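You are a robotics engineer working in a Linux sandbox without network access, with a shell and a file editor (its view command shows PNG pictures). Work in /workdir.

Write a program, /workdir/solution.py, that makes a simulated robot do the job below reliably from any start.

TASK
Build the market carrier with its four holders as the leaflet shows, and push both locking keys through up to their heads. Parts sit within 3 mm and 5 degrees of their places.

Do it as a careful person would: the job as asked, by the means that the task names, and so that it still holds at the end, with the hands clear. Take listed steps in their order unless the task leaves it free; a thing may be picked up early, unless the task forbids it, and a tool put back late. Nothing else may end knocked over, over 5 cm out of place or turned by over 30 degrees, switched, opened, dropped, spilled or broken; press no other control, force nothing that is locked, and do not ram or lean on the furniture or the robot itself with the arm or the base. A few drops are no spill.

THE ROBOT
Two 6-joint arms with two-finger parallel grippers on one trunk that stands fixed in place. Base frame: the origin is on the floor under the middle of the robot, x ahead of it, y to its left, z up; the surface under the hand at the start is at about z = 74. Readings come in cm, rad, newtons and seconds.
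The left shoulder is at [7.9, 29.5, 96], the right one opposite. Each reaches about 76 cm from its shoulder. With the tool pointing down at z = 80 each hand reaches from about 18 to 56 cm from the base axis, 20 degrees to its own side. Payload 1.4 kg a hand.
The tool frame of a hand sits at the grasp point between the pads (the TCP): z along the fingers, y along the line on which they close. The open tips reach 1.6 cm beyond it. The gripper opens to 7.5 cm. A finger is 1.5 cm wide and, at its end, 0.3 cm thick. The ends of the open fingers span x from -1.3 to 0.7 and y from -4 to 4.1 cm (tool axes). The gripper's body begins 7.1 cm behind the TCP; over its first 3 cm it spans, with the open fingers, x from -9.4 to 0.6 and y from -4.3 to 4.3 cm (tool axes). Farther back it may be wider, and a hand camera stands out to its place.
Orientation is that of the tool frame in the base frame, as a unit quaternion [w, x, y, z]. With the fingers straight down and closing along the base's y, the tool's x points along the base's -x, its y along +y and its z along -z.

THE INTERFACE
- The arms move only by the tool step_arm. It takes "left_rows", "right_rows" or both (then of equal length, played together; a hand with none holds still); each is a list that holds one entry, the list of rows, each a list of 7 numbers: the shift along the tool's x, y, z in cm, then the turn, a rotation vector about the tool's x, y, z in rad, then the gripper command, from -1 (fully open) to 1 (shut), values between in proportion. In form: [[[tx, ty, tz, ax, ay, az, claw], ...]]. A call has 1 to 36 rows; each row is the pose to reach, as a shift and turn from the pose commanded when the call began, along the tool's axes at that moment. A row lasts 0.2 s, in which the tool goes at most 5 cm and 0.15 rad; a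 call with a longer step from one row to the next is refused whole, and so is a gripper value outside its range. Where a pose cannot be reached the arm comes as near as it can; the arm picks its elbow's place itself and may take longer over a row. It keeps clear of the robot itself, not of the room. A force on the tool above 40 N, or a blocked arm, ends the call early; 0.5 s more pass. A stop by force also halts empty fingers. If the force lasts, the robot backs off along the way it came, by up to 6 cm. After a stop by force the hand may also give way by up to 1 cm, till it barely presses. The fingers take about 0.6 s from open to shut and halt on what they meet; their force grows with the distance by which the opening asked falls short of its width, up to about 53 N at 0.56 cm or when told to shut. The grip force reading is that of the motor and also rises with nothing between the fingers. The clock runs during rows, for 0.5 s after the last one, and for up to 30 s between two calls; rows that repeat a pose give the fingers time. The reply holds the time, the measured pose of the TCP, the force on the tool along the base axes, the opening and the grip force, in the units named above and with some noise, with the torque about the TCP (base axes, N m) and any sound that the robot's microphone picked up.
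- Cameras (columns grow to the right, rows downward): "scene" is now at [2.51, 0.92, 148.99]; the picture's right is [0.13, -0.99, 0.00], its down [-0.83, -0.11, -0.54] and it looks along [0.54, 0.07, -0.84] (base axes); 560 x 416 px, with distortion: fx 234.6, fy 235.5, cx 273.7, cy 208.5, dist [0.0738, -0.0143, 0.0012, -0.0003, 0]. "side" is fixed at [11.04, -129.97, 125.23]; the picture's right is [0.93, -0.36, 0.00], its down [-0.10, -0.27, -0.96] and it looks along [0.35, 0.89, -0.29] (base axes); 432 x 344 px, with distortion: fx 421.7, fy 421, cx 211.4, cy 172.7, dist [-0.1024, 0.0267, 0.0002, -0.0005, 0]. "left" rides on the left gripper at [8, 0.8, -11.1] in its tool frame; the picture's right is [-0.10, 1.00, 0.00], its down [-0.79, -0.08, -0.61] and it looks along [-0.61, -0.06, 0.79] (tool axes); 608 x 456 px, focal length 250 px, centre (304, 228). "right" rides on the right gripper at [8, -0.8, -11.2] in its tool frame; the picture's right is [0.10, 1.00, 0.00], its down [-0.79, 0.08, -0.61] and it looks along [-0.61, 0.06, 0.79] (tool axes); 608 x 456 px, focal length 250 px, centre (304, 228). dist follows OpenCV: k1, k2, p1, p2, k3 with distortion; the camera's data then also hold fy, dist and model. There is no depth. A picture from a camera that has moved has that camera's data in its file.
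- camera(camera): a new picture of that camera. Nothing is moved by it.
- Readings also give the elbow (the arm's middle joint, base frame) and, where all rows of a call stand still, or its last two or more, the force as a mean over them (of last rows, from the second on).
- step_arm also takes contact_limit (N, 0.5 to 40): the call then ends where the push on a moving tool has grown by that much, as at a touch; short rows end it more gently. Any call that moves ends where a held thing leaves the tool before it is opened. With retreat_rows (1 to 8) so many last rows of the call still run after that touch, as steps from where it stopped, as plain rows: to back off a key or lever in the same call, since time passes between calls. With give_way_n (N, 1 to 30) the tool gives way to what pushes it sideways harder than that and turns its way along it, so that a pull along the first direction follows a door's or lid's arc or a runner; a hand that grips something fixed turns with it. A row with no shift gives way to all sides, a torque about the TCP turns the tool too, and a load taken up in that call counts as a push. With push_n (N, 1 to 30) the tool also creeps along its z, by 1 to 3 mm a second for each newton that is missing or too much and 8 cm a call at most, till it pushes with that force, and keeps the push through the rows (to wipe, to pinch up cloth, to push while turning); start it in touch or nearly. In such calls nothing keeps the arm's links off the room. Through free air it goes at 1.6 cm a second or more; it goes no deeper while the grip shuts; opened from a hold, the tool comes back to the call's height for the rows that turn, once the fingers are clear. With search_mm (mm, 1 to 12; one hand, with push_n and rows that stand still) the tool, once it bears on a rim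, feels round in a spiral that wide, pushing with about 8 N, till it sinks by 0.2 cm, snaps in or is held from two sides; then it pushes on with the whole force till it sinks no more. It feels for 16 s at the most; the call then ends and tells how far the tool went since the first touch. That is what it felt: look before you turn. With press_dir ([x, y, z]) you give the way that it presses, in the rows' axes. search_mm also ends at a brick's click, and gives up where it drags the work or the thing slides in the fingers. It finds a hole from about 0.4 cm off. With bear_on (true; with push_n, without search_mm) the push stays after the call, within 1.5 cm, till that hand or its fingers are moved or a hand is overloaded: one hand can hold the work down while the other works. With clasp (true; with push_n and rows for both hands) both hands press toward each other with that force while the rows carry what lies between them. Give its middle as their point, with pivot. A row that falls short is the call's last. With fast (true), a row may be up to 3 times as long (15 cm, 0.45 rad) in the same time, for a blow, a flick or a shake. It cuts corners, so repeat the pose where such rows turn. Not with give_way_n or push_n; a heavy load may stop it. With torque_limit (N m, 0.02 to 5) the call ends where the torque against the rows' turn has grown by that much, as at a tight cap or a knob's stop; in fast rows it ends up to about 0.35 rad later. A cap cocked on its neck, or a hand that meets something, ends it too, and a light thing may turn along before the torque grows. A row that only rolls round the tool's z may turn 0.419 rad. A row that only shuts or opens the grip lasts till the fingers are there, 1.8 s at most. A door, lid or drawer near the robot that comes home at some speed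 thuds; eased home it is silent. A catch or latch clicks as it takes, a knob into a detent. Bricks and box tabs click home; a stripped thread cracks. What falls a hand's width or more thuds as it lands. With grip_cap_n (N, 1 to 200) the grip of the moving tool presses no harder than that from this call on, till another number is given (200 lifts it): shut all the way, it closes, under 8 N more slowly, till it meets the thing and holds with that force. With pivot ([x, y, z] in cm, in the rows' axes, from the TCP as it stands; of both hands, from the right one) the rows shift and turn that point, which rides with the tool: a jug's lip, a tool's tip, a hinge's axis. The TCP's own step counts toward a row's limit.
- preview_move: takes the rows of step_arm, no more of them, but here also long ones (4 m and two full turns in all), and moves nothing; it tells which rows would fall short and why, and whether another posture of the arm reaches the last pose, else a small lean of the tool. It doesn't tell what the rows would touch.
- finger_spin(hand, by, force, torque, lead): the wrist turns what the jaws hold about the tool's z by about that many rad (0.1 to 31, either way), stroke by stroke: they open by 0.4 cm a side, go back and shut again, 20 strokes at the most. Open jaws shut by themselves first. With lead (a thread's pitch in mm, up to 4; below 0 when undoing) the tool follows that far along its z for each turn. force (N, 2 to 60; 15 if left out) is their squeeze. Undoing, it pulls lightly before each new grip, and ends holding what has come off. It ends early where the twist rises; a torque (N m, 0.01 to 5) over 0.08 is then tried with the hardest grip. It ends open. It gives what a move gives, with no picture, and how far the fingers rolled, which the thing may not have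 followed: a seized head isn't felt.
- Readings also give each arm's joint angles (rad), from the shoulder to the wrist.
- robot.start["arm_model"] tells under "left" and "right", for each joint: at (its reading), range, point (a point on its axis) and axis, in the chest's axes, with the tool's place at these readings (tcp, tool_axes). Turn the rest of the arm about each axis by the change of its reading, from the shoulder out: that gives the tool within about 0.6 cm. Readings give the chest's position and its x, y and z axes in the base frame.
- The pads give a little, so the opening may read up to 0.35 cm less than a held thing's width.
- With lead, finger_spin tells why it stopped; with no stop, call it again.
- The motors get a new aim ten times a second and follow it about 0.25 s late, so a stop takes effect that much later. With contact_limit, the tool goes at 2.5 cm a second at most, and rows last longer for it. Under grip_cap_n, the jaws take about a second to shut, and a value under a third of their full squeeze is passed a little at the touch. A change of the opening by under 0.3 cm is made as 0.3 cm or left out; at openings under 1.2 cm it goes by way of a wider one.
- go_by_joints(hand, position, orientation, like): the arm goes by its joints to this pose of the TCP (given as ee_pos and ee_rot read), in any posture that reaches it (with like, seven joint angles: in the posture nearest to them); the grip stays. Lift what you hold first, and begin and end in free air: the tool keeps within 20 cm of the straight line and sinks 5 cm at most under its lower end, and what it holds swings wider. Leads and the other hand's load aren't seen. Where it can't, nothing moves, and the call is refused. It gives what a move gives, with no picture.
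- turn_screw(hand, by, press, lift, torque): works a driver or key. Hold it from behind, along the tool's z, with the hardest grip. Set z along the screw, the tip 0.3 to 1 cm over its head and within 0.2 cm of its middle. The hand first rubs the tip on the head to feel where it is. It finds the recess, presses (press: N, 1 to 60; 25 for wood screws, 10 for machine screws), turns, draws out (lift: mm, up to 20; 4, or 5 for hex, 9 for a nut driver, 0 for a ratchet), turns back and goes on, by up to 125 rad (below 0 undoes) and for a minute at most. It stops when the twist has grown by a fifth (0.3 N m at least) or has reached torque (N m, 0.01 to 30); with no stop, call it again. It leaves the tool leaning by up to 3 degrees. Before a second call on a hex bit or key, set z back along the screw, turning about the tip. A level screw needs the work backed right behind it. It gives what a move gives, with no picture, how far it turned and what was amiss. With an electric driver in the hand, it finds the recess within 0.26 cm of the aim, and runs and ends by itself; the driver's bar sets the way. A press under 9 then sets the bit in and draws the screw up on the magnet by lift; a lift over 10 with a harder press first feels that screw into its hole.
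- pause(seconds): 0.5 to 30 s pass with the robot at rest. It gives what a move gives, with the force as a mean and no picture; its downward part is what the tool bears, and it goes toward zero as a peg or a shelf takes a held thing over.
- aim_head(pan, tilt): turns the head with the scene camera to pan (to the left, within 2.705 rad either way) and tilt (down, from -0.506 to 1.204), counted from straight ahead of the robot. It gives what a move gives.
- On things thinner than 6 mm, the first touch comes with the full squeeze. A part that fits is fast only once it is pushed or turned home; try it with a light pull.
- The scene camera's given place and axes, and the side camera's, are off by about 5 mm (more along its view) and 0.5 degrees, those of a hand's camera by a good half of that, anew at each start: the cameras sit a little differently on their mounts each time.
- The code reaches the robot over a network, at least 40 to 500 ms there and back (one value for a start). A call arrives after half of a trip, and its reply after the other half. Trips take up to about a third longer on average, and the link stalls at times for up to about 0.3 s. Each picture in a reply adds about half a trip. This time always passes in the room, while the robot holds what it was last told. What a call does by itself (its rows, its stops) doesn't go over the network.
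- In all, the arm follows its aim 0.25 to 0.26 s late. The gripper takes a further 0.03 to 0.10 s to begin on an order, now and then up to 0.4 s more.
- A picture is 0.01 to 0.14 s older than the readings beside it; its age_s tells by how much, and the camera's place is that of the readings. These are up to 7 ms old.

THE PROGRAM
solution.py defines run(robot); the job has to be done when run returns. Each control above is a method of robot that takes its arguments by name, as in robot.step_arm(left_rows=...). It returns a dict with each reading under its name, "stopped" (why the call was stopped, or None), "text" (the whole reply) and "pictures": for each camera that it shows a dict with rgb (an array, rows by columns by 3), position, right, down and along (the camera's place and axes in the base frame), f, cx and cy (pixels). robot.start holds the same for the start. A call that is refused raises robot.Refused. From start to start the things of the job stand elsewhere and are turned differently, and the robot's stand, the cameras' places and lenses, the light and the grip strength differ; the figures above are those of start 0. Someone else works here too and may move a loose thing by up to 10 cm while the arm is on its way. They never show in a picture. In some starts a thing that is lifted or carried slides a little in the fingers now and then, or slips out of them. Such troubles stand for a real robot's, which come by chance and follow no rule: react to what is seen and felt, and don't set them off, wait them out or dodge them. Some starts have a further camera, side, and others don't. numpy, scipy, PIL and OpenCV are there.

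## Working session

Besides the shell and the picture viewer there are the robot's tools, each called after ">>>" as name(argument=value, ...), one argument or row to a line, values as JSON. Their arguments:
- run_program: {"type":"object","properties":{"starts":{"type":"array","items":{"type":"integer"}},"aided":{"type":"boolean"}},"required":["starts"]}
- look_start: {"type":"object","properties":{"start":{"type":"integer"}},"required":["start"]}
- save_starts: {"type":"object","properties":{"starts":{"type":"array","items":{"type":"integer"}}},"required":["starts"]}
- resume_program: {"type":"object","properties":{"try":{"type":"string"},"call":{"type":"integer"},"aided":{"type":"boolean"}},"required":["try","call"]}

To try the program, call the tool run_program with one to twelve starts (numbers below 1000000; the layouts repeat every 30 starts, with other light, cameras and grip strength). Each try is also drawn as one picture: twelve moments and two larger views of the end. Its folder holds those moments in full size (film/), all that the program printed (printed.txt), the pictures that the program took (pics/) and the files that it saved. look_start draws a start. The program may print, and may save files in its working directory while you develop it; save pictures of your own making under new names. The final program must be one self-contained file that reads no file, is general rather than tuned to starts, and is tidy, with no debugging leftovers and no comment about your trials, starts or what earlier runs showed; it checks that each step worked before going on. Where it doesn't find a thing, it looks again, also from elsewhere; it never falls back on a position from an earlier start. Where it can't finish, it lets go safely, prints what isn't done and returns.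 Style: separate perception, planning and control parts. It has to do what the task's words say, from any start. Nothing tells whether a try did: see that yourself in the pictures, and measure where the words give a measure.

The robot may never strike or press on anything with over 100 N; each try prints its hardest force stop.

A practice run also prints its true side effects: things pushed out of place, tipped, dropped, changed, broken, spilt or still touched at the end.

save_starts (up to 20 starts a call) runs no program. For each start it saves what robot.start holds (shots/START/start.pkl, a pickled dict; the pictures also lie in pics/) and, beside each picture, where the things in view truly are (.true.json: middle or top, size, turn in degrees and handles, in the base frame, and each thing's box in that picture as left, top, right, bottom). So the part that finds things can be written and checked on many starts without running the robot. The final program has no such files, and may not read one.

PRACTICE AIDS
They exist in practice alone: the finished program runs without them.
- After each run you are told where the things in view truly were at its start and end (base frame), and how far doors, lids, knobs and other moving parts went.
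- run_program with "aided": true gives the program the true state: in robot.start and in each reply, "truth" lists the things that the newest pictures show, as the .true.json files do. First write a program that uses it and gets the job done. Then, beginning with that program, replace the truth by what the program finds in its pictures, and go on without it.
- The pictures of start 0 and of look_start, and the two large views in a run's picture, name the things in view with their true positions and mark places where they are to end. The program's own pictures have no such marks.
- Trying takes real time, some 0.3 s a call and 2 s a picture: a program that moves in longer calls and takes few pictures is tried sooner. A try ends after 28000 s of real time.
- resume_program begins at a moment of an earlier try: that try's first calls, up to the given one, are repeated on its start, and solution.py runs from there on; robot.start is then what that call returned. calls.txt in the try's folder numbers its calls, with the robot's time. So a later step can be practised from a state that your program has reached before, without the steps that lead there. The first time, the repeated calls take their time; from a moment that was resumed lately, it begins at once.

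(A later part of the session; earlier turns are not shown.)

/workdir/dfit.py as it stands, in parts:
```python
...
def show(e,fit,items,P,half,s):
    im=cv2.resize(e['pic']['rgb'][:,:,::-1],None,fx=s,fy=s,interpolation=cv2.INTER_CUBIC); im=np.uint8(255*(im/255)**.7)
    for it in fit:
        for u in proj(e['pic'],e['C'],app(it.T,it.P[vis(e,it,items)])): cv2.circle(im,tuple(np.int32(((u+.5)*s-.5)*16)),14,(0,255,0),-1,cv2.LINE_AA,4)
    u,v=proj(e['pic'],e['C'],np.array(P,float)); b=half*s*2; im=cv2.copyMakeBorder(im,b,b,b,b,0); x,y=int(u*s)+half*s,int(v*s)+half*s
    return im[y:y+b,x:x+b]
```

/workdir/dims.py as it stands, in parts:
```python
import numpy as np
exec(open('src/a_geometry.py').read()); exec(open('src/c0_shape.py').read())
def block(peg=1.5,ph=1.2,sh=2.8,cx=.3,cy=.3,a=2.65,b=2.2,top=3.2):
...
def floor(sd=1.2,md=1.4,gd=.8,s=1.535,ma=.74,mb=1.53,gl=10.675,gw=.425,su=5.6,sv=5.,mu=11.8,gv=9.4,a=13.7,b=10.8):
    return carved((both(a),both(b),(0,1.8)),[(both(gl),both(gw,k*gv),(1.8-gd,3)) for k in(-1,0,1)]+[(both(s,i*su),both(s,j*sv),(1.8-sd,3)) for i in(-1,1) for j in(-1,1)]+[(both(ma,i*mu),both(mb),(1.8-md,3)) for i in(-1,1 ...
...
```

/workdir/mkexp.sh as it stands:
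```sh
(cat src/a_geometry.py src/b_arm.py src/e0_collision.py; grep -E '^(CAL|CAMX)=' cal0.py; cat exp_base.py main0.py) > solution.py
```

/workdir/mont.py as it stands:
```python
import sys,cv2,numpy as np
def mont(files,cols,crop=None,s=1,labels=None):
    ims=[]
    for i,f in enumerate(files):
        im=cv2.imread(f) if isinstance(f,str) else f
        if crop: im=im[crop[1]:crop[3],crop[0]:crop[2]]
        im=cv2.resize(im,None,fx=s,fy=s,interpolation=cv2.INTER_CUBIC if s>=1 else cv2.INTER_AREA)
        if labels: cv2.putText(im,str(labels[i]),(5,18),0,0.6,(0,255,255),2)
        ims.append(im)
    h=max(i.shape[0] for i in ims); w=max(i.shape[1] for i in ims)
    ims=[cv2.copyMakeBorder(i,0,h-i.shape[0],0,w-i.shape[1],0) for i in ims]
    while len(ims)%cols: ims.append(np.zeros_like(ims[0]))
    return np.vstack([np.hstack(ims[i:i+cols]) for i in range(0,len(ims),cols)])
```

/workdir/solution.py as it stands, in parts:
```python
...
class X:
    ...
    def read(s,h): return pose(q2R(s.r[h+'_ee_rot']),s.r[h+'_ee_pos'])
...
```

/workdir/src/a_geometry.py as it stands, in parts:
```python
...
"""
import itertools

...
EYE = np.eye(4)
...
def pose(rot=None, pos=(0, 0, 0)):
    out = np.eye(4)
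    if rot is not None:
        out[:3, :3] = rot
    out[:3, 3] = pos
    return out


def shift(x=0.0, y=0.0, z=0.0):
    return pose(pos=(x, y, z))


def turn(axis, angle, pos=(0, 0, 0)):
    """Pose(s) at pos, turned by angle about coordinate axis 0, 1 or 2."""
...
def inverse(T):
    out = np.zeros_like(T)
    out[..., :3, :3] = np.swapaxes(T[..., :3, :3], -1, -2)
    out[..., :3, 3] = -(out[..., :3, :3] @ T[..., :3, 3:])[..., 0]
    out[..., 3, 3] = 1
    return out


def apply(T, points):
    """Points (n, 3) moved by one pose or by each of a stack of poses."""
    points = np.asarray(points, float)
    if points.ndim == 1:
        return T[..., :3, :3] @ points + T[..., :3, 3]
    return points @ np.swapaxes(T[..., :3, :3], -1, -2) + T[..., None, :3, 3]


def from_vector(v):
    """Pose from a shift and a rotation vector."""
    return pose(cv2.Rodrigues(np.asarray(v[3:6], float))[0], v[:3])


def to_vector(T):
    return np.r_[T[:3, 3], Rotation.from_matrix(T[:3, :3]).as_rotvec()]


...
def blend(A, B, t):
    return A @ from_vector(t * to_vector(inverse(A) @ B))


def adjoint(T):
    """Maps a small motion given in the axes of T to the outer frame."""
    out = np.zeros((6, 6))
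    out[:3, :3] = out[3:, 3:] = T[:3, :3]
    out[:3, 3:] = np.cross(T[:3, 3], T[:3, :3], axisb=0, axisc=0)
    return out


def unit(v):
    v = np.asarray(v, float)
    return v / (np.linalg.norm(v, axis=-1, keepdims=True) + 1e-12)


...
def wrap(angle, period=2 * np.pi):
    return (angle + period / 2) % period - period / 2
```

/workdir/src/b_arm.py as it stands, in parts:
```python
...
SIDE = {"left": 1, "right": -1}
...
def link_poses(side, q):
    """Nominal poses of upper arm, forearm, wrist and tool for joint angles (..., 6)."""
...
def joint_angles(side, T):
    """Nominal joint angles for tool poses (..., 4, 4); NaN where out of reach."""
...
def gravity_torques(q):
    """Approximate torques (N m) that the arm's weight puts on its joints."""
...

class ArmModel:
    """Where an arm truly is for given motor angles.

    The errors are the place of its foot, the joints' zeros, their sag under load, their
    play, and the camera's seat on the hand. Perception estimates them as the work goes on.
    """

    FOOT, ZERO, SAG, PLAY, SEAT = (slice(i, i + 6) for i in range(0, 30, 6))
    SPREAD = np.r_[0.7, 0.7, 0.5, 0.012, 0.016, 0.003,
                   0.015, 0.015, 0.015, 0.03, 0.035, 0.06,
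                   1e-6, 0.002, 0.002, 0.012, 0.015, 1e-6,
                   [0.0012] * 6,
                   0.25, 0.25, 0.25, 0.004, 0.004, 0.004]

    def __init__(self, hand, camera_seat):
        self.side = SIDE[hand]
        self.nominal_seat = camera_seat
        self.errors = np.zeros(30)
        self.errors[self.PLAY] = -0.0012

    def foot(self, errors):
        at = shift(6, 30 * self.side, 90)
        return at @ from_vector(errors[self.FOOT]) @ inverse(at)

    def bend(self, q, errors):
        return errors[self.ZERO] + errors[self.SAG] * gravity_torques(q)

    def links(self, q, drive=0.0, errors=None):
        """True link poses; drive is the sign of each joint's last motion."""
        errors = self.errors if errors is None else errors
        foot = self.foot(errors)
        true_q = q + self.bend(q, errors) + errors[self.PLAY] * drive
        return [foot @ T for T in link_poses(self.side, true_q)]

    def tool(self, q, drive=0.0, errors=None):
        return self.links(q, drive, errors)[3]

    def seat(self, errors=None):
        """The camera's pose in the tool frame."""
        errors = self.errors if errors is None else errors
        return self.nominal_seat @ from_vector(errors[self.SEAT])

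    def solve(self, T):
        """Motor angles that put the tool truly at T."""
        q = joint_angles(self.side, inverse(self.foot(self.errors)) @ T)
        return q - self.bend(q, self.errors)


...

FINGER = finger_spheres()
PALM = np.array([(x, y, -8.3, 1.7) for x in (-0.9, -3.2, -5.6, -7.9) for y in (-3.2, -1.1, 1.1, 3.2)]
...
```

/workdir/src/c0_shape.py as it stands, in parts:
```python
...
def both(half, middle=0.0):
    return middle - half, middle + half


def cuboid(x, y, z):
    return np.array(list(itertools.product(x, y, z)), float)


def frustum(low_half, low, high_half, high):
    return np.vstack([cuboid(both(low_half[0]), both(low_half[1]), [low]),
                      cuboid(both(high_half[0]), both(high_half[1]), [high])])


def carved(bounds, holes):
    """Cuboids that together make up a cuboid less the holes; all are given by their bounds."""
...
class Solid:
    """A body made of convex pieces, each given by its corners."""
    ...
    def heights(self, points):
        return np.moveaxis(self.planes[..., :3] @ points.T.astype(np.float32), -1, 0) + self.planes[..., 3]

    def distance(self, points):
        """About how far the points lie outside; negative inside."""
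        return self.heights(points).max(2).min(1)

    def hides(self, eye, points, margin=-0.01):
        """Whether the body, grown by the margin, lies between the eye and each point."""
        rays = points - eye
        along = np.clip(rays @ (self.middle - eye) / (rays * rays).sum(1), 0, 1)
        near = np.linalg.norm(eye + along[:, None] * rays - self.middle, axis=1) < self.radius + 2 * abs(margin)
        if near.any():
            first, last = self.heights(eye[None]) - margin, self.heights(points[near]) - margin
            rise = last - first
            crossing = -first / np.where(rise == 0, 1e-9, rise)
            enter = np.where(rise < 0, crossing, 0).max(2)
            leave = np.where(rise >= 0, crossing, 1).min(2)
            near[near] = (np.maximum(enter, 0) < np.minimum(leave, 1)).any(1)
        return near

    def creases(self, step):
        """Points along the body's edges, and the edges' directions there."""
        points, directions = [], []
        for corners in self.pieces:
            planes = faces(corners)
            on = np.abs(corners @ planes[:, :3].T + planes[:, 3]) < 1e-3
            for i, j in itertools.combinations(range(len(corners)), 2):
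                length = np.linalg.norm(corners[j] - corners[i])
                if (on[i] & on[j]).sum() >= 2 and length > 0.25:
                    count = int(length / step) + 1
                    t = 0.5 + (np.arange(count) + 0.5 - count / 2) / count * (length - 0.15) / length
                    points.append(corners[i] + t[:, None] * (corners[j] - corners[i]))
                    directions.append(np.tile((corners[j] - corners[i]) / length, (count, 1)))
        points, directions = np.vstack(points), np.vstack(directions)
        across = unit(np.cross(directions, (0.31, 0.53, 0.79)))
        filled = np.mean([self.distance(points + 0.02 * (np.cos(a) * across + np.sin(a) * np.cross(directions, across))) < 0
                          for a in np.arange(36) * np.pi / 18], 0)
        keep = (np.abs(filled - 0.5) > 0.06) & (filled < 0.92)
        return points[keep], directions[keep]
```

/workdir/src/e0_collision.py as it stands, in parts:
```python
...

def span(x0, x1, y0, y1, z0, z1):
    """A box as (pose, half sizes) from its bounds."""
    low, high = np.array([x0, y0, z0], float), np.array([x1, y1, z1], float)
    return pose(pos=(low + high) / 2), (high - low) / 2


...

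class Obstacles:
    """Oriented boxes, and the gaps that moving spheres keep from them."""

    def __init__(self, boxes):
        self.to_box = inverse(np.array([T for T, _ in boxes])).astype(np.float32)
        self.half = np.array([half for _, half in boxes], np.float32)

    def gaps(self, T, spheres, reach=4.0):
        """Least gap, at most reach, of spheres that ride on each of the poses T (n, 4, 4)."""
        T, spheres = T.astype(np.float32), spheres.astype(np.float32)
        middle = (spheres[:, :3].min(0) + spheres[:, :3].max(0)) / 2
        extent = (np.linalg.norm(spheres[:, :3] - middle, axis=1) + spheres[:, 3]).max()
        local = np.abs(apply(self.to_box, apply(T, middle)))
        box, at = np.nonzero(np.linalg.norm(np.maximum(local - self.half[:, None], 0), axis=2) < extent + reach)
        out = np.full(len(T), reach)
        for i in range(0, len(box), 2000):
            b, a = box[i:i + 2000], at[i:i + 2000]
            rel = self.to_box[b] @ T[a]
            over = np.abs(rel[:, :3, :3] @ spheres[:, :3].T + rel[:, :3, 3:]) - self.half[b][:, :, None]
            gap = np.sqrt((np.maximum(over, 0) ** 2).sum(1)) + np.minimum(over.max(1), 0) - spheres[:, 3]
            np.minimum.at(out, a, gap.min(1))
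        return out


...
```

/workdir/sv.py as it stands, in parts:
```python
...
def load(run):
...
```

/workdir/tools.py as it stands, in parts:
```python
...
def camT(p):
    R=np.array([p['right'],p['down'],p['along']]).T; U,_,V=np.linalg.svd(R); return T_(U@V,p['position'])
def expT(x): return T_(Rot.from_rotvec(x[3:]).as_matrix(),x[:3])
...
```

View /workdir/v/a.png

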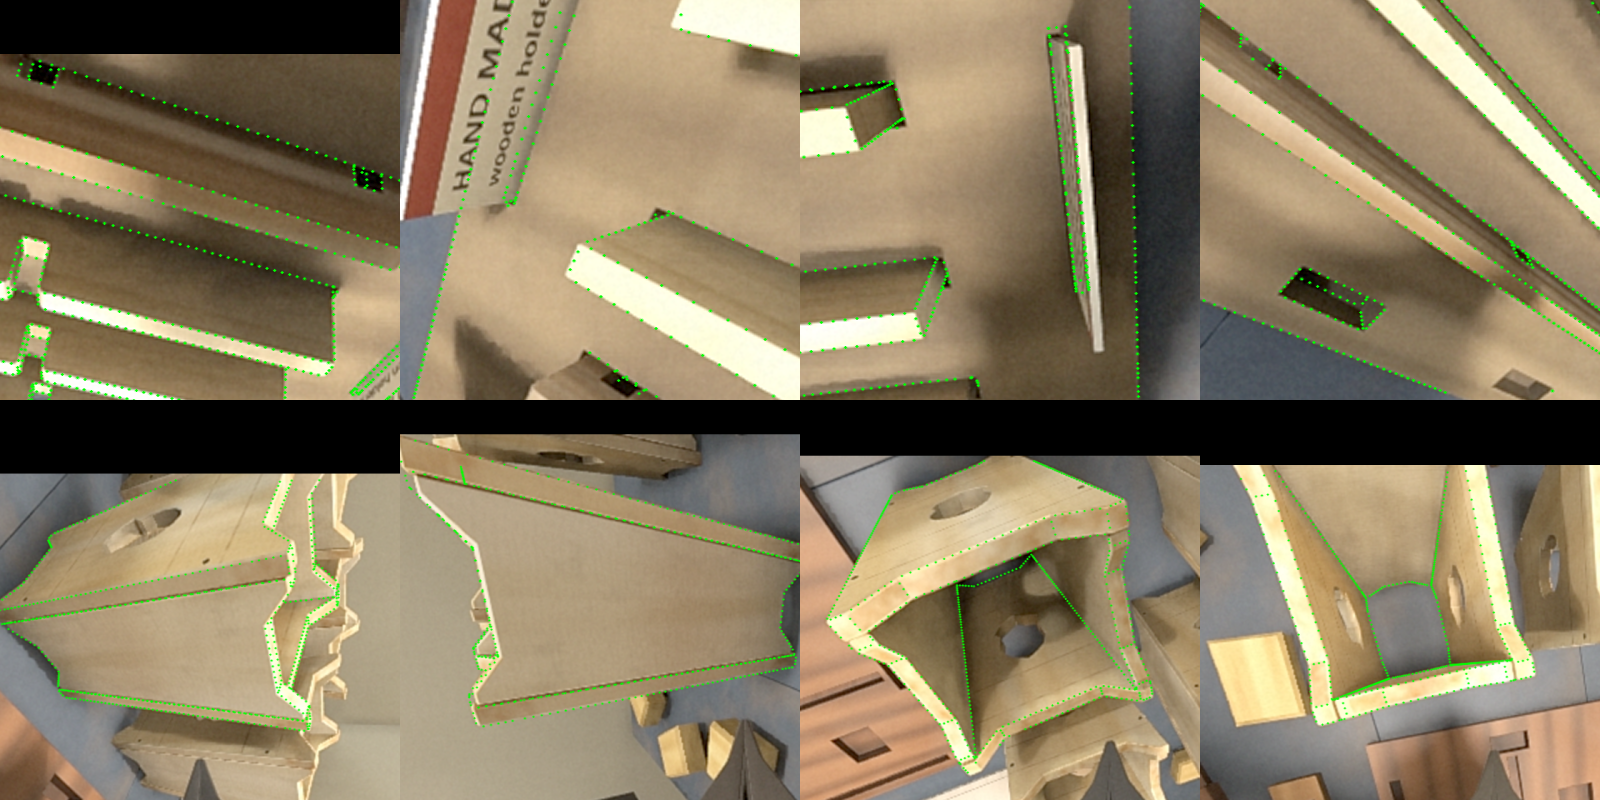

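```bash
cd /workdir; python3 -c "
from tools import *
import glob
ims=[]
for s in [0,3,5,9,13,17,22,26]:
    P=pickle.load(open(f'shots/{s}/start.pkl','rb'))['pictures']
    for c in ('scene','left'):
        F=cv2.GaussianBlur(P[c]['rgb'].astype(np.float32),(0,0),1); w=(F[...,0]-F[...,2])/(F[...,0]+F[...,2]+10)
        im=np.zeros(F.shape,np.uint8); 
        for t,col in((-1,(120,40,0)),(-.08,(160,120,60)),(0,(128,128,128)),(.08,(0,160,0)),(.16,(0,220,220)),(.26,(0,100,255))): im[w>t]=col
        ims.append(cv2.resize(im,(400,297),interpolation=cv2.INTER_NEAREST))
cv2.imwrite('v/a.png',mont(ims,4))
"
```

```text
(no output)
```

View /workdir/v/a.png

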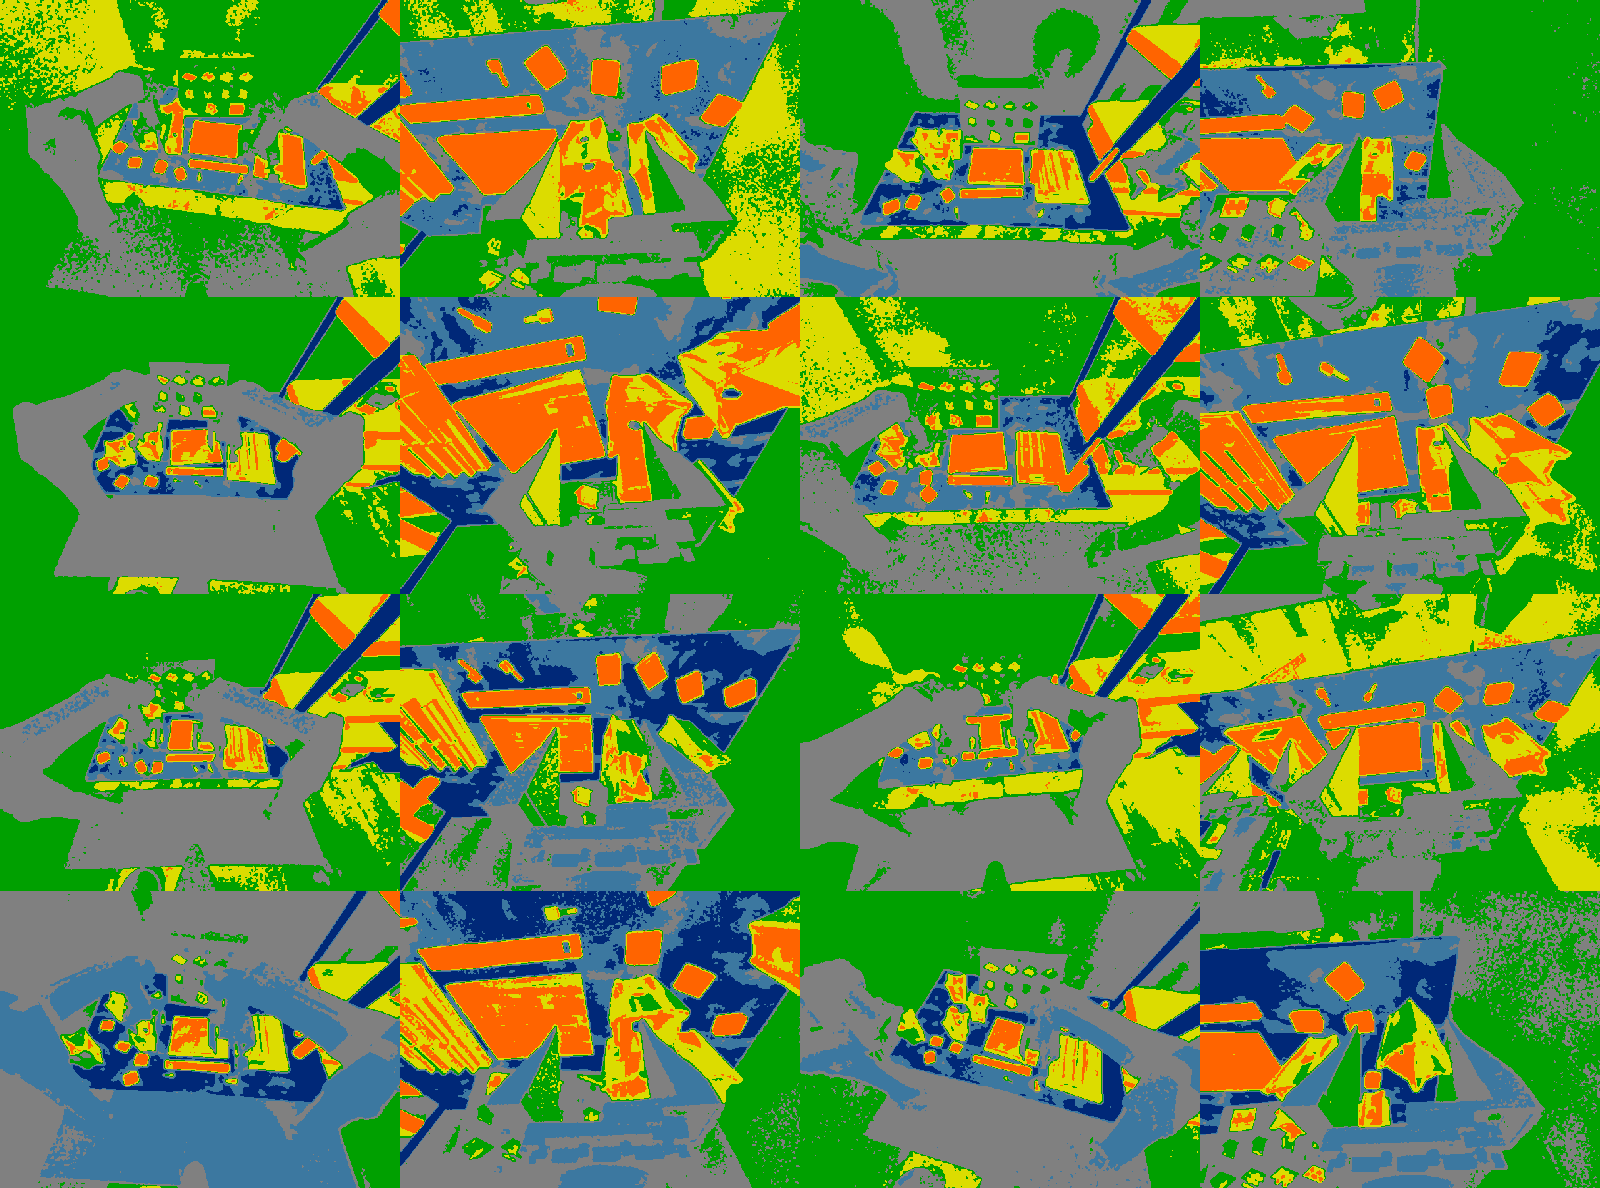

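```bash
cd /workdir; python3 - <<'E'
import re
s=open('src/a_geometry.py').read()
s=s.replace('''    """Pose from a shift and a rotation vector."""
    return pose(cv2.Rodrigues(np.asarray(v[3:6], float))[0], v[:3])
''','''    """Pose(s) from a shift and a rotation vector."""
    v = np.asarray(v, float)
    out = turn(2, np.zeros(v.shape[:-1]), v[..., :3])
    out[..., :3, :3] = Rotation.from_rotvec(v[..., 3:]).as_matrix()
    return out
''').replace('''    return np.r_[T[:3, 3], Rotation.from_matrix(T[:3, :3]).as_rotvec()]''','''    return np.concatenate([T[..., :3, 3], Rotation.from_matrix(T[..., :3, :3]).as_rotvec()], -1)''')
s=s.replace('''    return A @ from_vector(t * to_vector(inverse(A) @ B))''','''    return A @ from_vector(np.multiply.outer(t, to_vector(inverse(A) @ B)))''')
open('src/a_geometry.py','w').write(s)
s=open('src/b_arm.py').read()
a=s.index('class ArmModel'); b=s.index('FINGER = finger_spheres()')
s=s[:a]+'''class ArmModel:
    """Where an arm truly is for given motor angles.

    The errors are the place of its foot, the joints' zeros, their sag under load, their
    play, the camera's seat on the hand, and a small rest that drifts with the posture.
    Perception estimates them as the work goes on.
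    """

    FOOT, ZERO, SAG, PLAY, SEAT, DRIFT = (slice(i, i + 6) for i in range(0, 36, 6))
    SPREAD = np.r_[0.7, 0.7, 0.5, 0.012, 0.016, 0.003,
                   0.015, 0.015, 0.015, 0.03, 0.035, 0.06,
                   1e-6, 0.002, 0.002, 0.012, 0.015, 1e-6,
                   [0.0012] * 6,
                   0.2, 0.2, 0.2, 0.004, 0.004, 0.004,
                   0.04, 0.04, 0.04, 0.0012, 0.0012, 0.0012]
    WRIST = shift(-4.4, 0, -16.65)

    def __init__(self, hand, camera_seat):
        self.side = SIDE[hand]
        self.nominal_seat = camera_seat
        self.base = shift(6, 30 * self.side, 90)
        self.errors = np.zeros(36)
        self.errors[self.PLAY] = -0.0012

    def foot(self):
        return self.base @ from_vector(self.errors[self.FOOT]) @ inverse(self.base)

    def bend(self, q):
        return self.errors[self.ZERO] + self.errors[self.SAG] * gravity_torques(q)

    def drift(self):
        return self.WRIST @ from_vector(self.errors[self.DRIFT]) @ inverse(self.WRIST)

    def seat(self):
        """The camera's pose in the tool frame."""
        return self.nominal_seat @ from_vector(self.errors[self.SEAT])

    def links(self, q, drive=0.0):
        """True link poses; drive is the side, -1 to 1, on which each joint's play is taken up."""
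        foot = self.foot()
        *limbs, tool = link_poses(self.side, q + self.bend(q) + self.errors[self.PLAY] * drive)
        return [foot @ T for T in limbs + [tool @ self.drift()]]

    def tool(self, q, drive=0.0):
        return self.links(q, drive)[3]

    def solve(self, T, drive=0.0):
        """Motor angles that put the tool truly at T."""
        q = joint_angles(self.side, inverse(self.foot()) @ T @ inverse(self.drift()))
        return q - self.bend(q - self.bend(q)) - self.errors[self.PLAY] * drive

    def twists(self, q):
        """The tool's motion in the base frame (rows) for each joint's (columns)."""
        return to_vector(self.tool(q + 1e-5 * np.eye(6)) @ inverse(self.tool(q))).T * 1e5

    def sensitivity(self, q, drive):
        """The tool's motion in the base frame (rows) for each of the errors (columns)."""
        joints = self.twists(q)
        return np.hstack([adjoint(self.base), joints, joints * gravity_torques(q), joints * drive,
                          np.zeros((6, 6)), adjoint(self.tool(q, drive) @ self.WRIST)])


# A finger's outline: at each z of the tool, the x of its back edge and its thickness.
FINGER_OUTLINE = np.array([(1.42, -0.9, 0.36), (1.0, -1.1, 0.42), (0.5, -1.35, 0.5),
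                           (-0.1, -1.7, 0.66), (-0.9, -2.2, 0.9), (-1.9, -2.8, 1.3),
                           (-3.1, -3.8, 1.8), (-4.5, -5.6, 2.3), (-6.1, -8.9, 2.6)])


def finger_spheres():
    """Spheres (x, y, z, radius) that fill the +y finger, with its pad at y = 0."""
    out = []
    for z, back, thick in FINGER_OUTLINE:
        radius = thick / 2
        first, last = 0.65 - radius, back + radius - 0.1
        for x in np.linspace(first, last, int((first - last) / max(1.3 * radius, 0.4)) + 2):
            out.append((x, radius, z, radius))
    return np.array(out)


'''+s[b:]
open('src/b_arm.py','w').write(s)
s=open('src/c0_shape.py').read()
a=s.index('    def hides'); b=s.index('    def creases')
s=s[:a]+'''    def entry(self, eye, points, margin=-0.01):
        """The share of each way from the eye to a point at which it enters the grown body, or inf."""
        rays = points - eye
        along = np.clip(rays @ (self.middle - eye) / (rays * rays).sum(1), 0, 1)
        near = np.linalg.norm(eye + along[:, None] * rays - self.middle, axis=1) < self.radius + 2 * abs(margin)
        out = np.full(len(points), np.inf)
        if near.any():
            first, last = self.heights(eye[None]) - margin, self.heights(points[near]) - margin
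            rise = last - first
            crossing = -first / np.where(rise == 0, 1e-9, rise)
            enter = np.maximum(np.where(rise < 0, crossing, 0).max(2), 0)
            leave = np.minimum(np.where(rise >= 0, crossing, 1).min(2), 1)
            out[near] = np.where(enter < leave, enter, np.inf).min(1)
        return out

'''+s[b:]
open('src/c0_shape.py','w').write(s)
E
cat > src/c1_kit.py <<'E'
def span(x0, x1, y0, y1, z0, z1):
    """A box as (pose, half sizes) from its bounds."""
    low, high = np.array([x0, y0, z0], float), np.array([x1, y1, z1], float)
    return pose(pos=(low + high) / 2), (high - low) / 2


def box_around(corners):
    return span(*np.c_[corners.min(0), corners.max(0)].ravel())


def box_solid(boxes):
    return Solid([apply(T, cuboid(*map(both, half))) for T, half in boxes])


def spread_out(points, count):
    """Indices of so many of the points, each as far as can be from those before it."""
    distances = np.linalg.norm(points - points.mean(0), axis=1)
    chosen = [distances.argmin()]
    distances = np.full(len(points), np.inf)
    for _ in range(min(count, len(points)) - 1):
        distances = np.minimum(distances, np.linalg.norm(points - points[chosen[-1]], axis=1))
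        chosen.append(distances.argmax())
    return np.array(chosen)


HALF_TURN = turn(2, np.pi)
ON_SIDE, ON_HEAD, ON_END = turn(0, np.pi / 2), turn(0, np.pi), turn(1, -np.pi / 2)


class Shape(Solid):
    """A kind of part: its edges to see it by, and its bulk to keep clear of.

    A part stands on z = 0 of its own frame. Falls are the other ways in which it can lie.
    """

    def __init__(self, pieces, falls=(), boxes=None, twins=(EYE, HALF_TURN)):
        super().__init__(pieces)
        self.twins = twins
        self.boxes = boxes or [box_around(self.corners)]
        self.edges, self.directions = self.creases(min(0.45, self.radius / 14))
        picks = np.random.default_rng(0).uniform(self.low, self.high, (3000, 3))
        depths = self.distance(picks)
        inner = picks[depths < 0.5 * depths.min()]
        self.inner = inner[spread_out(inner, 30)]
        outline = self.edges[spread_out(self.edges, int(8 * self.radius) + 20)]
        self.spheres = np.c_[outline, np.full(len(outline), 0.15)]
        self.rests = [self.laid(T) for T in (EYE, *falls)]

    def laid(self, T):
        """The pose T, lifted so that the part touches z = 0."""
        return shift(z=-apply(T, self.corners)[:, 2].min()) @ T


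CORNERS = list(itertools.product((-1, 1), (-1, 1)))
FLOOR_TOP, SEAT_U, SEAT_V, MORTISE_U, GROOVE_V = 1.8, 5.6, 5.0, 11.8, 9.4
RACK_SLOT_STEP, RACK_CARD = 4.2, (-14.8, 6.3, 1.4)


def floor_pieces():
    grooves = [(both(10.675), both(0.425, k * GROOVE_V), (1.0, 3)) for k in (-1, 0, 1)]
    sockets = [(both(1.535, i * SEAT_U), both(1.535, j * SEAT_V), (0.75, 3)) for i, j in CORNERS]
    mortises = [(both(0.735, i * MORTISE_U), both(1.53), (0.5, 3)) for i in (-1, 1)]
    return carved((both(13.7), both(10.8), (0, FLOOR_TOP)), grooves + sockets + mortises)


def rack_pieces():
    slots = [(both(10.78), both(0.475, k * RACK_SLOT_STEP), (1.0, 3)) for k in range(4)]
    mortises = [(both(1.58, x), both(0.78, -5.6), (1.2, 3)) for x in (-4.0, 6.1)]
    card = (both(0.16, RACK_CARD[0]), both(3.15, RACK_CARD[1]), (RACK_CARD[2], 3))
    return carved(((-16.5, 12.1), (-7.8, 14.6), (0, 2.4)), slots + mortises + [card])


def holder_half(z):
    """Outer half length and half width of a holder at this height."""
    return np.array([3.53 + 0.081 * z, 3.09 + 0.061 * z])


def holder_pieces():
    """Four tapering walls, each with a notch in its top and bottom edge."""
    wall, top, pieces = 0.71, 15.8, []
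    for axis, inset, notches in [(1, 0.0, [(1.7, 1.2, 2.95, 0.0), (2.66, 14.5, 4.19, top)]),
                                 (0, wall, [(0.9, 1.5, 2.2, 0.0), (1.65, 14.7, 2.98, top)])]:
        def end(z):
            return holder_half(z)[1 - axis] - inset, z

        outlines = [[(k * end(z)[0], z) for k in (-1, 1) for _, z, _, _ in notches]]
        outlines += [[(k * s, z) for s, z in [(s0, z0), end(z0), end(z1), (s1, z1)]]
                     for k in (-1, 1) for s0, z0, s1, z1 in notches]
        for side, outline in itertools.product((-1, 1), outlines):
            corners = np.array([(side * (holder_half(z)[axis] - d), s, z) for s, z in outline for d in (0, wall)])
            pieces.append(corners[:, [axis, 1 - axis, 2]])
    return pieces


def upright_pieces():
    tenon = carved((both(0.7), both(1.0), (19.0, 22.38)), [(both(1), both(0.44), both(0.45, 21.1))])
    return [cuboid(both(0.7), both(1.5), (0, 1.22)), cuboid(both(0.7), both(2.3), (1.22, 19.0)),
            *tenon, frustum((0.7, 1.0), 22.38, (0.5, 0.8), 22.7)]


def key_pieces():
    return [cuboid((-1.95, 0), both(0.8), (0, 1.8)), cuboid((0, 2.45), both(0.4), (0, 0.8)),
            np.vstack([cuboid([2.45], both(0.4), (0, 0.8)), cuboid([2.85], both(0.25), both(0.25, 0.4))])]


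def bar_pieces():
    holes = [(both(0.755, i * MORTISE_U), both(1.05), (-1, 3)) for i in (-1, 1)]
    return carved((both(14.3), both(1.7), (0, 1.6)), holes + [(both(3.05), both(0.137), (0.6, 3))])


FLOOR = Shape(floor_pieces())
RACK = Shape(rack_pieces(), twins=(EYE,))
BLOCK = Shape([cuboid(both(1.5), both(1.5), (0, 1.0)), cuboid(both(2.65), both(2.2), (1.0, 2.84)),
               frustum((2.65, 2.2), 2.84, (2.4, 1.95), 3.2)], [ON_HEAD, ON_SIDE, ON_END])
LONG = Shape(carved((both(10.6), both(0.375), (0, 4.8)), [(both(0.45), both(1), (2.8, 6))]), [ON_SIDE, ON_HEAD])
CROSS = Shape(carved((both(10.7), both(0.37), (0, 4.0)),
                     [(both(0.45, k * GROOVE_V), both(1), (-1, 2.0)) for k in (-1, 0, 1)]), [ON_SIDE, ON_HEAD])
HOLDER = Shape(holder_pieces(), [turn(0, np.pi / 2 - 0.061), turn(1, np.pi / 2 - 0.081), ON_HEAD],
               [span(-a, a, -b, b, z - 3.95, z) for z in (3.95, 7.9, 11.85, 15.8) for a, b in [holder_half(z)]])
UPRIGHT = Shape(upright_pieces(), [ON_END, ON_SIDE],
                [span(-0.7, 0.7, -2.3, 2.3, 0, 19.0), span(-0.7, 0.7, -1.0, 1.0, 19.0, 22.7)])
BAR = Shape(bar_pieces(), [ON_HEAD, ON_SIDE])
KEY = Shape(key_pieces(), [ON_SIDE, inverse(ON_SIDE), ON_HEAD, ON_END],
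            [span(-1.95, 0, -0.8, 0.8, 0, 1.8), span(0, 2.85, -0.4, 0.4, 0, 0.8)], twins=(EYE,))
CARD = Shape([cuboid(both(3.0), both(0.1), (0, 5.0))], [ON_SIDE])

# What stands in the rack at the start, and where.
RACK_LOAD = [(CROSS, shift(0, 0, 1.0)), *[(LONG, shift(0, k * RACK_SLOT_STEP, 1.0)) for k in (1, 2, 3)],
             (CARD, turn(2, -np.pi / 2, RACK_CARD))]
FULL_RACK = Shape(RACK.pieces + [apply(T, c) for shape, T in RACK_LOAD[:4] for c in shape.pieces], twins=(EYE,))

# The robot's own bulk.
TRUNK = [span(-16, 16.2, -42.5, 42.5, 79, 85.7), span(0, 12.5, 24, 36, 85, 101),
         span(0, 12.5, -36, -24, 85, 101), span(-5, 4, -4.5, 4.5, 85, 160)]
LIMB_BOXES = [[span(-5, 5, -5, 5, 0, 31.5)], [span(-10.5, -1.5, -4.6, 4.6, -3, 29)],
              [span(-10.5, 4, -4, 4, -3, 11.5)],
              [span(-9.6, 1, -6.5, 6.5, -11, -4), span(-4, 1, -5.3, 5.3, -4, 1.7),
               span(-7.6, -1.2, -3.2, 3.2, -17, -11), span(-1.2, 11.2, -2.2, 2.2, -14.4, -10)]]
TRUNK_SOLID = box_solid(TRUNK[:3])
LIMB_SOLIDS = [box_solid(boxes) for boxes in LIMB_BOXES[:3]]
PALM_SOLID = box_solid([span(-9.6, 0.8, -5.2, 5.2, -11, -6.4), LIMB_BOXES[3][2]])
CAMERA_SOLID = box_solid(LIMB_BOXES[3][3:])
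FINGER_SOLIDS = {side: Solid([np.vstack([cuboid((back - 0.1, 0.65), (0, side * thick), [z + 0.2 * (z > 1.2) - 0.6 * (z < -6)])
                                         for z, back, thick in FINGER_OUTLINE[[i, j]]])
                              for i, j in ((0, 3), (3, 5), (5, 7), (7, 8))]) for side in (-1, 1)}
E
cat > src/d0_vision.py <<'E'
# ======================================================================================
# Perception: pictures and the fit of a shape's edges to them
# ======================================================================================

class Picture:
    """One picture, its lens, and how both arms stood: {hand: (angles, drive, gap)}."""

    BINS = 8

    def __init__(self, camera, data, postures):
        self.camera, self.postures = camera, postures
        self.rgb = np.asarray(data["rgb"])
        self.size = np.array(self.rgb.shape[1::-1])
        self.focal = np.array([data["f"], data.get("fy", data["f"])])
        self.centre = np.array([data["cx"], data["cy"]]) - 0.5
        self.lens = np.array(data.get("dist", np.zeros(5)), float)
        left, _, right = np.linalg.svd(np.c_[data["right"], data["down"], data["along"]])
        self.given = pose(left @ right, data["position"])

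    def project(self, points):
        """Pixels of points in the camera's frame."""
        flat = points[..., :2] / np.maximum(points[..., 2:], 0.5)
        if self.lens.any():
            k1, k2, p1, p2, _ = self.lens
            x, y = flat[..., 0], flat[..., 1]
            r2 = np.minimum(x * x + y * y, 3.0)
            gain = 1 + k1 * r2 + k2 * r2 * r2 + 2 * p1 * y + 2 * p2 * x
            flat = np.stack([x * gain + p2 * r2, y * gain + p1 * r2], -1)
        return flat * self.focal + self.centre

    def rays(self, pixels):
        """Points at depth 1 that show at these pixels."""
        matrix = np.array([[self.focal[0], 0, self.centre[0]], [0, self.focal[1], self.centre[1]], [0, 0, 1]])
        flat = cv2.undistortPoints(np.asarray(pixels, float).reshape(-1, 1, 2), matrix, self.lens)[:, 0]
        return np.c_[flat, np.ones(len(flat))]

    def within(self, pixels, border=4):
        return ((pixels >= border) & (pixels <= self.size - 1 - border)).all(-1)

    def cells(self, pixels):
        """Rows and columns nearest to the pixels."""
        cells = np.clip(pixels + 0.5, 0, self.size - 1).astype(int)
        return cells[..., 1], cells[..., 0]

    @functools.cached_property
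    def colour(self):
        return self.rgb.astype(np.float32)

    @functools.cached_property
    def warmth(self):
        """Above about 0.1 on wood, and below about 0.04 on the table; glare counts as wood."""
        soft = cv2.GaussianBlur(self.colour, (0, 0), 1.0)
        warmth = (soft[..., 0] - soft[..., 2]) / (soft[..., 0] + soft[..., 2] + 10)
        return np.where(soft[..., 0] > 200, np.maximum(warmth, 0.1), warmth)

    @functools.cached_property
    def edge_distances(self):
        """For each direction of an edge's normal, every pixel's distance from such an edge."""
        level = np.log(cv2.GaussianBlur(self.colour, (0, 0), 0.9) + 14)
        gx, gy = (cv2.Sobel(level, cv2.CV_32F, *axes, scale=0.125) for axes in ((1, 0), (0, 1)))
        xx, xy, yy = (gx * gx).sum(2), (gx * gy).sum(2), (gy * gy).sum(2)
        strength, angle = np.sqrt(xx + yy), 0.5 * np.arctan2(2 * xy, xx - yy)
        columns, rows = np.meshgrid(*map(np.arange, self.size.astype(np.float32)))
        ridge = strength > 0.055
        for way in (-1, 1):
            ridge &= strength >= cv2.remap(strength, np.float32(columns + way * np.cos(angle)),
                                           np.float32(rows + way * np.sin(angle)), cv2.INTER_LINEAR)
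        maps = [cv2.distanceTransform(np.uint8(~ridge | (np.abs(wrap(angle - k * np.pi / self.BINS, np.pi)) > 0.36)),
                                      cv2.DIST_L2, 3) for k in range(self.BINS)]
        return np.uint8(np.minimum(np.array(maps) * 8, 255))

    def nearness(self, pixels, tangents, blur):
        """From 0 to 1: how near each pixel is to an edge that runs along its tangent."""
        bins = np.round(np.arctan2(tangents[..., 0], -tangents[..., 1]) * self.BINS / np.pi).astype(int) % self.BINS
        table = np.exp(-0.5 * (np.arange(256) / 8 / blur) ** 2)
        return table[self.edge_distances[(bins, *self.cells(pixels))]]

    def edge_offsets(self, pixels, normals, reach):
        """How far along its normal from each pixel an edge lies, and how clear (0 to 1) that is."""
        steps = np.arange(-reach - 1.5, reach + 1.6, 0.5)
        line = pixels[:, None] + steps[:, None] * normals[:, None]
        tangents = normals[:, None, ::-1] * (1, -1)
        profile = np.mean([cv2.remap(self.colour, np.float32(line + side * tangents), None, cv2.INTER_CUBIC,
                                     borderMode=cv2.BORDER_REPLICATE) for side in (-1.5, -0.5, 0.5, 1.5)], 0)
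        slope = np.linalg.norm(profile[:, 2:] - profile[:, :-2], axis=2)
        contrast = (slope / (profile[:, 1:-1].mean(2) + 15))[:, 1:-1]
        before, here, after, steps = slope[:, :-2], slope[:, 1:-1], slope[:, 2:], steps[2:-2]
        merit = ((here > before) & (here >= after)) * np.minimum(contrast, 0.25) * np.exp(-1.4 * (steps / reach) ** 2)
        best = np.arange(len(pixels)), merit.argmax(1)
        bend = np.minimum(before[best] - 2 * here[best] + after[best], -1e-6)
        offsets = steps[best[1]] + np.clip(0.25 * (before[best] - after[best]) / bend, -0.5, 0.5)
        return offsets, (merit[best] > 0) * np.clip((contrast[best] - 0.045) / 0.08, 0, 1)


def hidden(eye, points, screens):
    """Which points the screens, each (solid, pose, margin), hide from the eye."""
    out = np.zeros(len(points), bool)
    for solid, T, margin in screens:
        if out.all():
            break
        back = inverse(T)
        out[~out] = np.isfinite(solid.entry(apply(back, eye), apply(back, points[~out]), margin))
    return out


class Sight:
    """The edge points of a shape at pose T that a picture from a camera at pose C should show."""

    SPACING = 5.0

    def __init__(self, picture, C, shape, T, screens):
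        self.picture, self.relative = picture, inverse(C) @ T
        self.points, self.directions = shape.edges, shape.directions
        pixels, tangents = self.traced(EYE)
        deep = apply(self.relative, self.points)[:, 2]
        chosen = np.flatnonzero(picture.within(pixels) & (deep > 3)
                                & (np.linalg.norm(tangents, axis=1) > 0.25 * picture.focal[0] / np.maximum(deep, 3)))
        if len(chosen):
            chosen = chosen[~hidden(C[:3, 3], apply(T, self.points[chosen]), screens + [(shape, T, -0.01)])]
        lean = np.round(np.arctan2(tangents[chosen, 1], tangents[chosen, 0]) * 4 / np.pi) % 4
        cells = np.floor(pixels[chosen] / self.SPACING) @ (4, 4000) + lean
        chosen = chosen[np.unique(cells, return_index=True)[1]]
        self.points, self.directions = self.points[chosen], self.directions[chosen]
        self.inner = shape.inner[~hidden(C[:3, 3], apply(T, shape.inner), screens)] if len(chosen) else shape.inner[:0]

    def __len__(self):
        return len(self.points)

    def traced(self, motion, every=1):
        """Pixels and their tangents after one motion of the shape, or each of many."""
        T = self.relative @ motion
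        points = self.points[::every]
        pixels = self.picture.project(apply(T, points))
        return pixels, (self.picture.project(apply(T, points + 0.1 * self.directions[::every])) - pixels) * 10

    def flow(self, motion):
        """How the pixels (n, 2, 6) move with a small further motion of the shape."""
        nudged = self.picture.project(apply(self.relative @ motion @ from_vector(1e-4 * np.eye(7, 6)), self.points))
        return np.moveaxis(nudged[:6] - nudged[6], 0, -1) * 1e4

    def likeness(self, motions, blur, every):
        pixels, tangents = self.traced(motions, every)
        return ((self.picture.nearness(pixels, tangents, blur) - 0.3) * self.picture.within(pixels)).sum(1)

    def measure(self, motion, reach):
        """Rows, offsets and weights of the equations that tie a further motion to the picture's edges."""
        pixels, tangents = self.traced(motion)
        normals = unit(tangents[:, ::-1] * (1, -1))
        offsets, weights = self.picture.edge_offsets(pixels, normals, reach)
        return np.einsum("ni,nij->nj", normals, self.flow(motion)), offsets, weights * self.picture.within(pixels)

    def bare(self, motion):
        """For the points inside the shape: whether the picture shows the table there instead."""
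        points = apply(self.relative @ motion, self.inner)
        pixels = self.picture.project(points[points[:, 2] > 3])
        return self.picture.warmth[self.picture.cells(pixels[self.picture.within(pixels)])] < 0.04


class Fit:
    """The motion of a shape, likely under the covariance, that best lays its edges on those in the sights."""

    PIXEL_NOISE = 0.8

    def __init__(self, sights, covariance, rng):
        self.sights, self.prior = sights, np.linalg.inv(covariance)
        self.count = sum(map(len, sights))
        fits = [self.refined(start) for start in self.starts(np.linalg.cholesky(covariance), rng)]
        _, self.motion, self.information, self.hits = max(fits, key=lambda fit: fit[0])
        self.surprise = self.motion @ self.prior @ self.motion
        self.share = self.hits / self.count
        bare = np.concatenate([s.bare(from_vector(self.motion)) for s in sights])
        self.bare = bare.sum() / (len(bare) + 2)

    def starts(self, root, rng):
        """A few motions worth refining, from a random search that narrows down."""
        flow = np.vstack([s.flow(EYE).reshape(-1, 6) for s in self.sights]) @ root
        _, spreads, modes = np.linalg.svd(flow / np.sqrt(self.count), full_matrices=False)
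        if spreads[0] < 0.9:
            return [np.zeros(6)]
        every, basis, free = self.count // 90 + 1, modes @ root.T, spreads > 0.4

        def best(draws, blur, count):
            merit = sum(s.likeness(from_vector(draws @ basis), blur, every) for s in self.sights)
            ranked = draws[np.argsort((draws ** 2).sum(1) * 0.4 - merit)[:300]]
            kept = []
            while len(ranked) and len(kept) < count:
                kept.append(ranked[0])
                ranked = ranked[np.linalg.norm((ranked - ranked[0]) * spreads, axis=1) > 1.3 * blur]
            return np.array(kept)

        count = int(np.clip(8 * np.prod(np.maximum(1, 0.9 * spreads)), 60, 9000))
        draws = np.vstack([np.zeros(6), 1.25 * free * rng.normal(size=(count, 6))])
        draws = best(draws, 3.5 if count > 2000 else 2.2, 3 + count // 600)
        for step, blur in ((2.5, 2.2), (1.3, 1.5), (0.7, 1.2))[0 if count > 500 else 1:]:
            moves = free * np.minimum(0.6, step / (spreads + 1e-9)) * rng.normal(size=(len(draws), 50, 6))
            draws = best(np.vstack([draws, (draws[:, None] + moves).reshape(-1, 6)]), blur, max(2, len(draws) // 2))
        return draws[:3] @ basis

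    def refined(self, motion):
        for reach in (3.0, 2.0, 1.5):
            T = from_vector(motion)
            rows, offsets, clear = map(np.concatenate, zip(*[s.measure(T, reach) for s in self.sights]))
            step = np.zeros(6)
            for width in (0.45 * reach, 0.35 * reach, 0.3 * reach):
                misses = offsets - rows @ step
                weighted = rows.T * clear / (1 + (misses / width) ** 2) / self.PIXEL_NOISE ** 2
                information = weighted @ rows
                step = np.linalg.solve(information + self.prior, weighted @ offsets - self.prior @ motion)
            motion = to_vector(T @ from_vector(step))
        hits = clear @ np.exp(-0.5 * ((offsets - rows @ step) / 0.7) ** 2)
        return hits - 0.4 * motion @ self.prior @ motion, motion, information, hits
E
sed -i 's/^import itertools/import functools\nimport itertools/' src/a_geometry.py
python3 - <<'E'
s=open('/workdir/src/e0_collision.py').read()
a=s.index('def span'); b=s.index('class Obstacles')
open('/workdir/src/e0_collision.py','w').write(s[:a]+s[b:])
E
cat > cat.py <<'E'
import glob,sys
def source(upto='z'):
    return '\n\n'.join(open(f).read().strip('\n')+'\n' for f in sorted(glob.glob('/workdir/src/*.py')) if f.split('/')[-1]<upto)
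if __name__=='__main__':
    open('/workdir/lib.py','w').write(source())
    extra=''.join('\n\n'+open(f).read() for f in sys.argv[1:])
    open('/workdir/solution.py','w').write(source()+extra)
E
python3 cat.py; time python3 -c "
from lib import *
for n in 'FLOOR RACK BLOCK LONG CROSS HOLDER UPRIGHT BAR KEY CARD FULL_RACK'.split():
    s=globals()[n]; print(n,len(s.pieces),s.planes.shape,len(s.edges),len(s.inner),len(s.spheres))
"
```

```text
FLOOR 45 (45, 6, 4) 1430 30 159
RACK 31 (31, 6, 4) 1582 30 165
BLOCK 3 (3, 6, 4) 436 30 50
LONG 3 (3, 6, 4) 276 30 106
CROSS 5 (5, 6, 4) 324 30 107
HOLDER 20 (20, 6, 4) 676 30 100
UPRIGHT 7 (7, 6, 4) 368 30 112
BAR 9 (9, 6, 4) 484 30 135
KEY 3 (3, 6, 4) 216 30 41
CARD 1 (1, 6, 4) 160 30 51
FULL_RACK 45 (45, 6, 4) 2734 30 167
real	0m0.872s
user	0m0.804s
sys	0m0.161s
```

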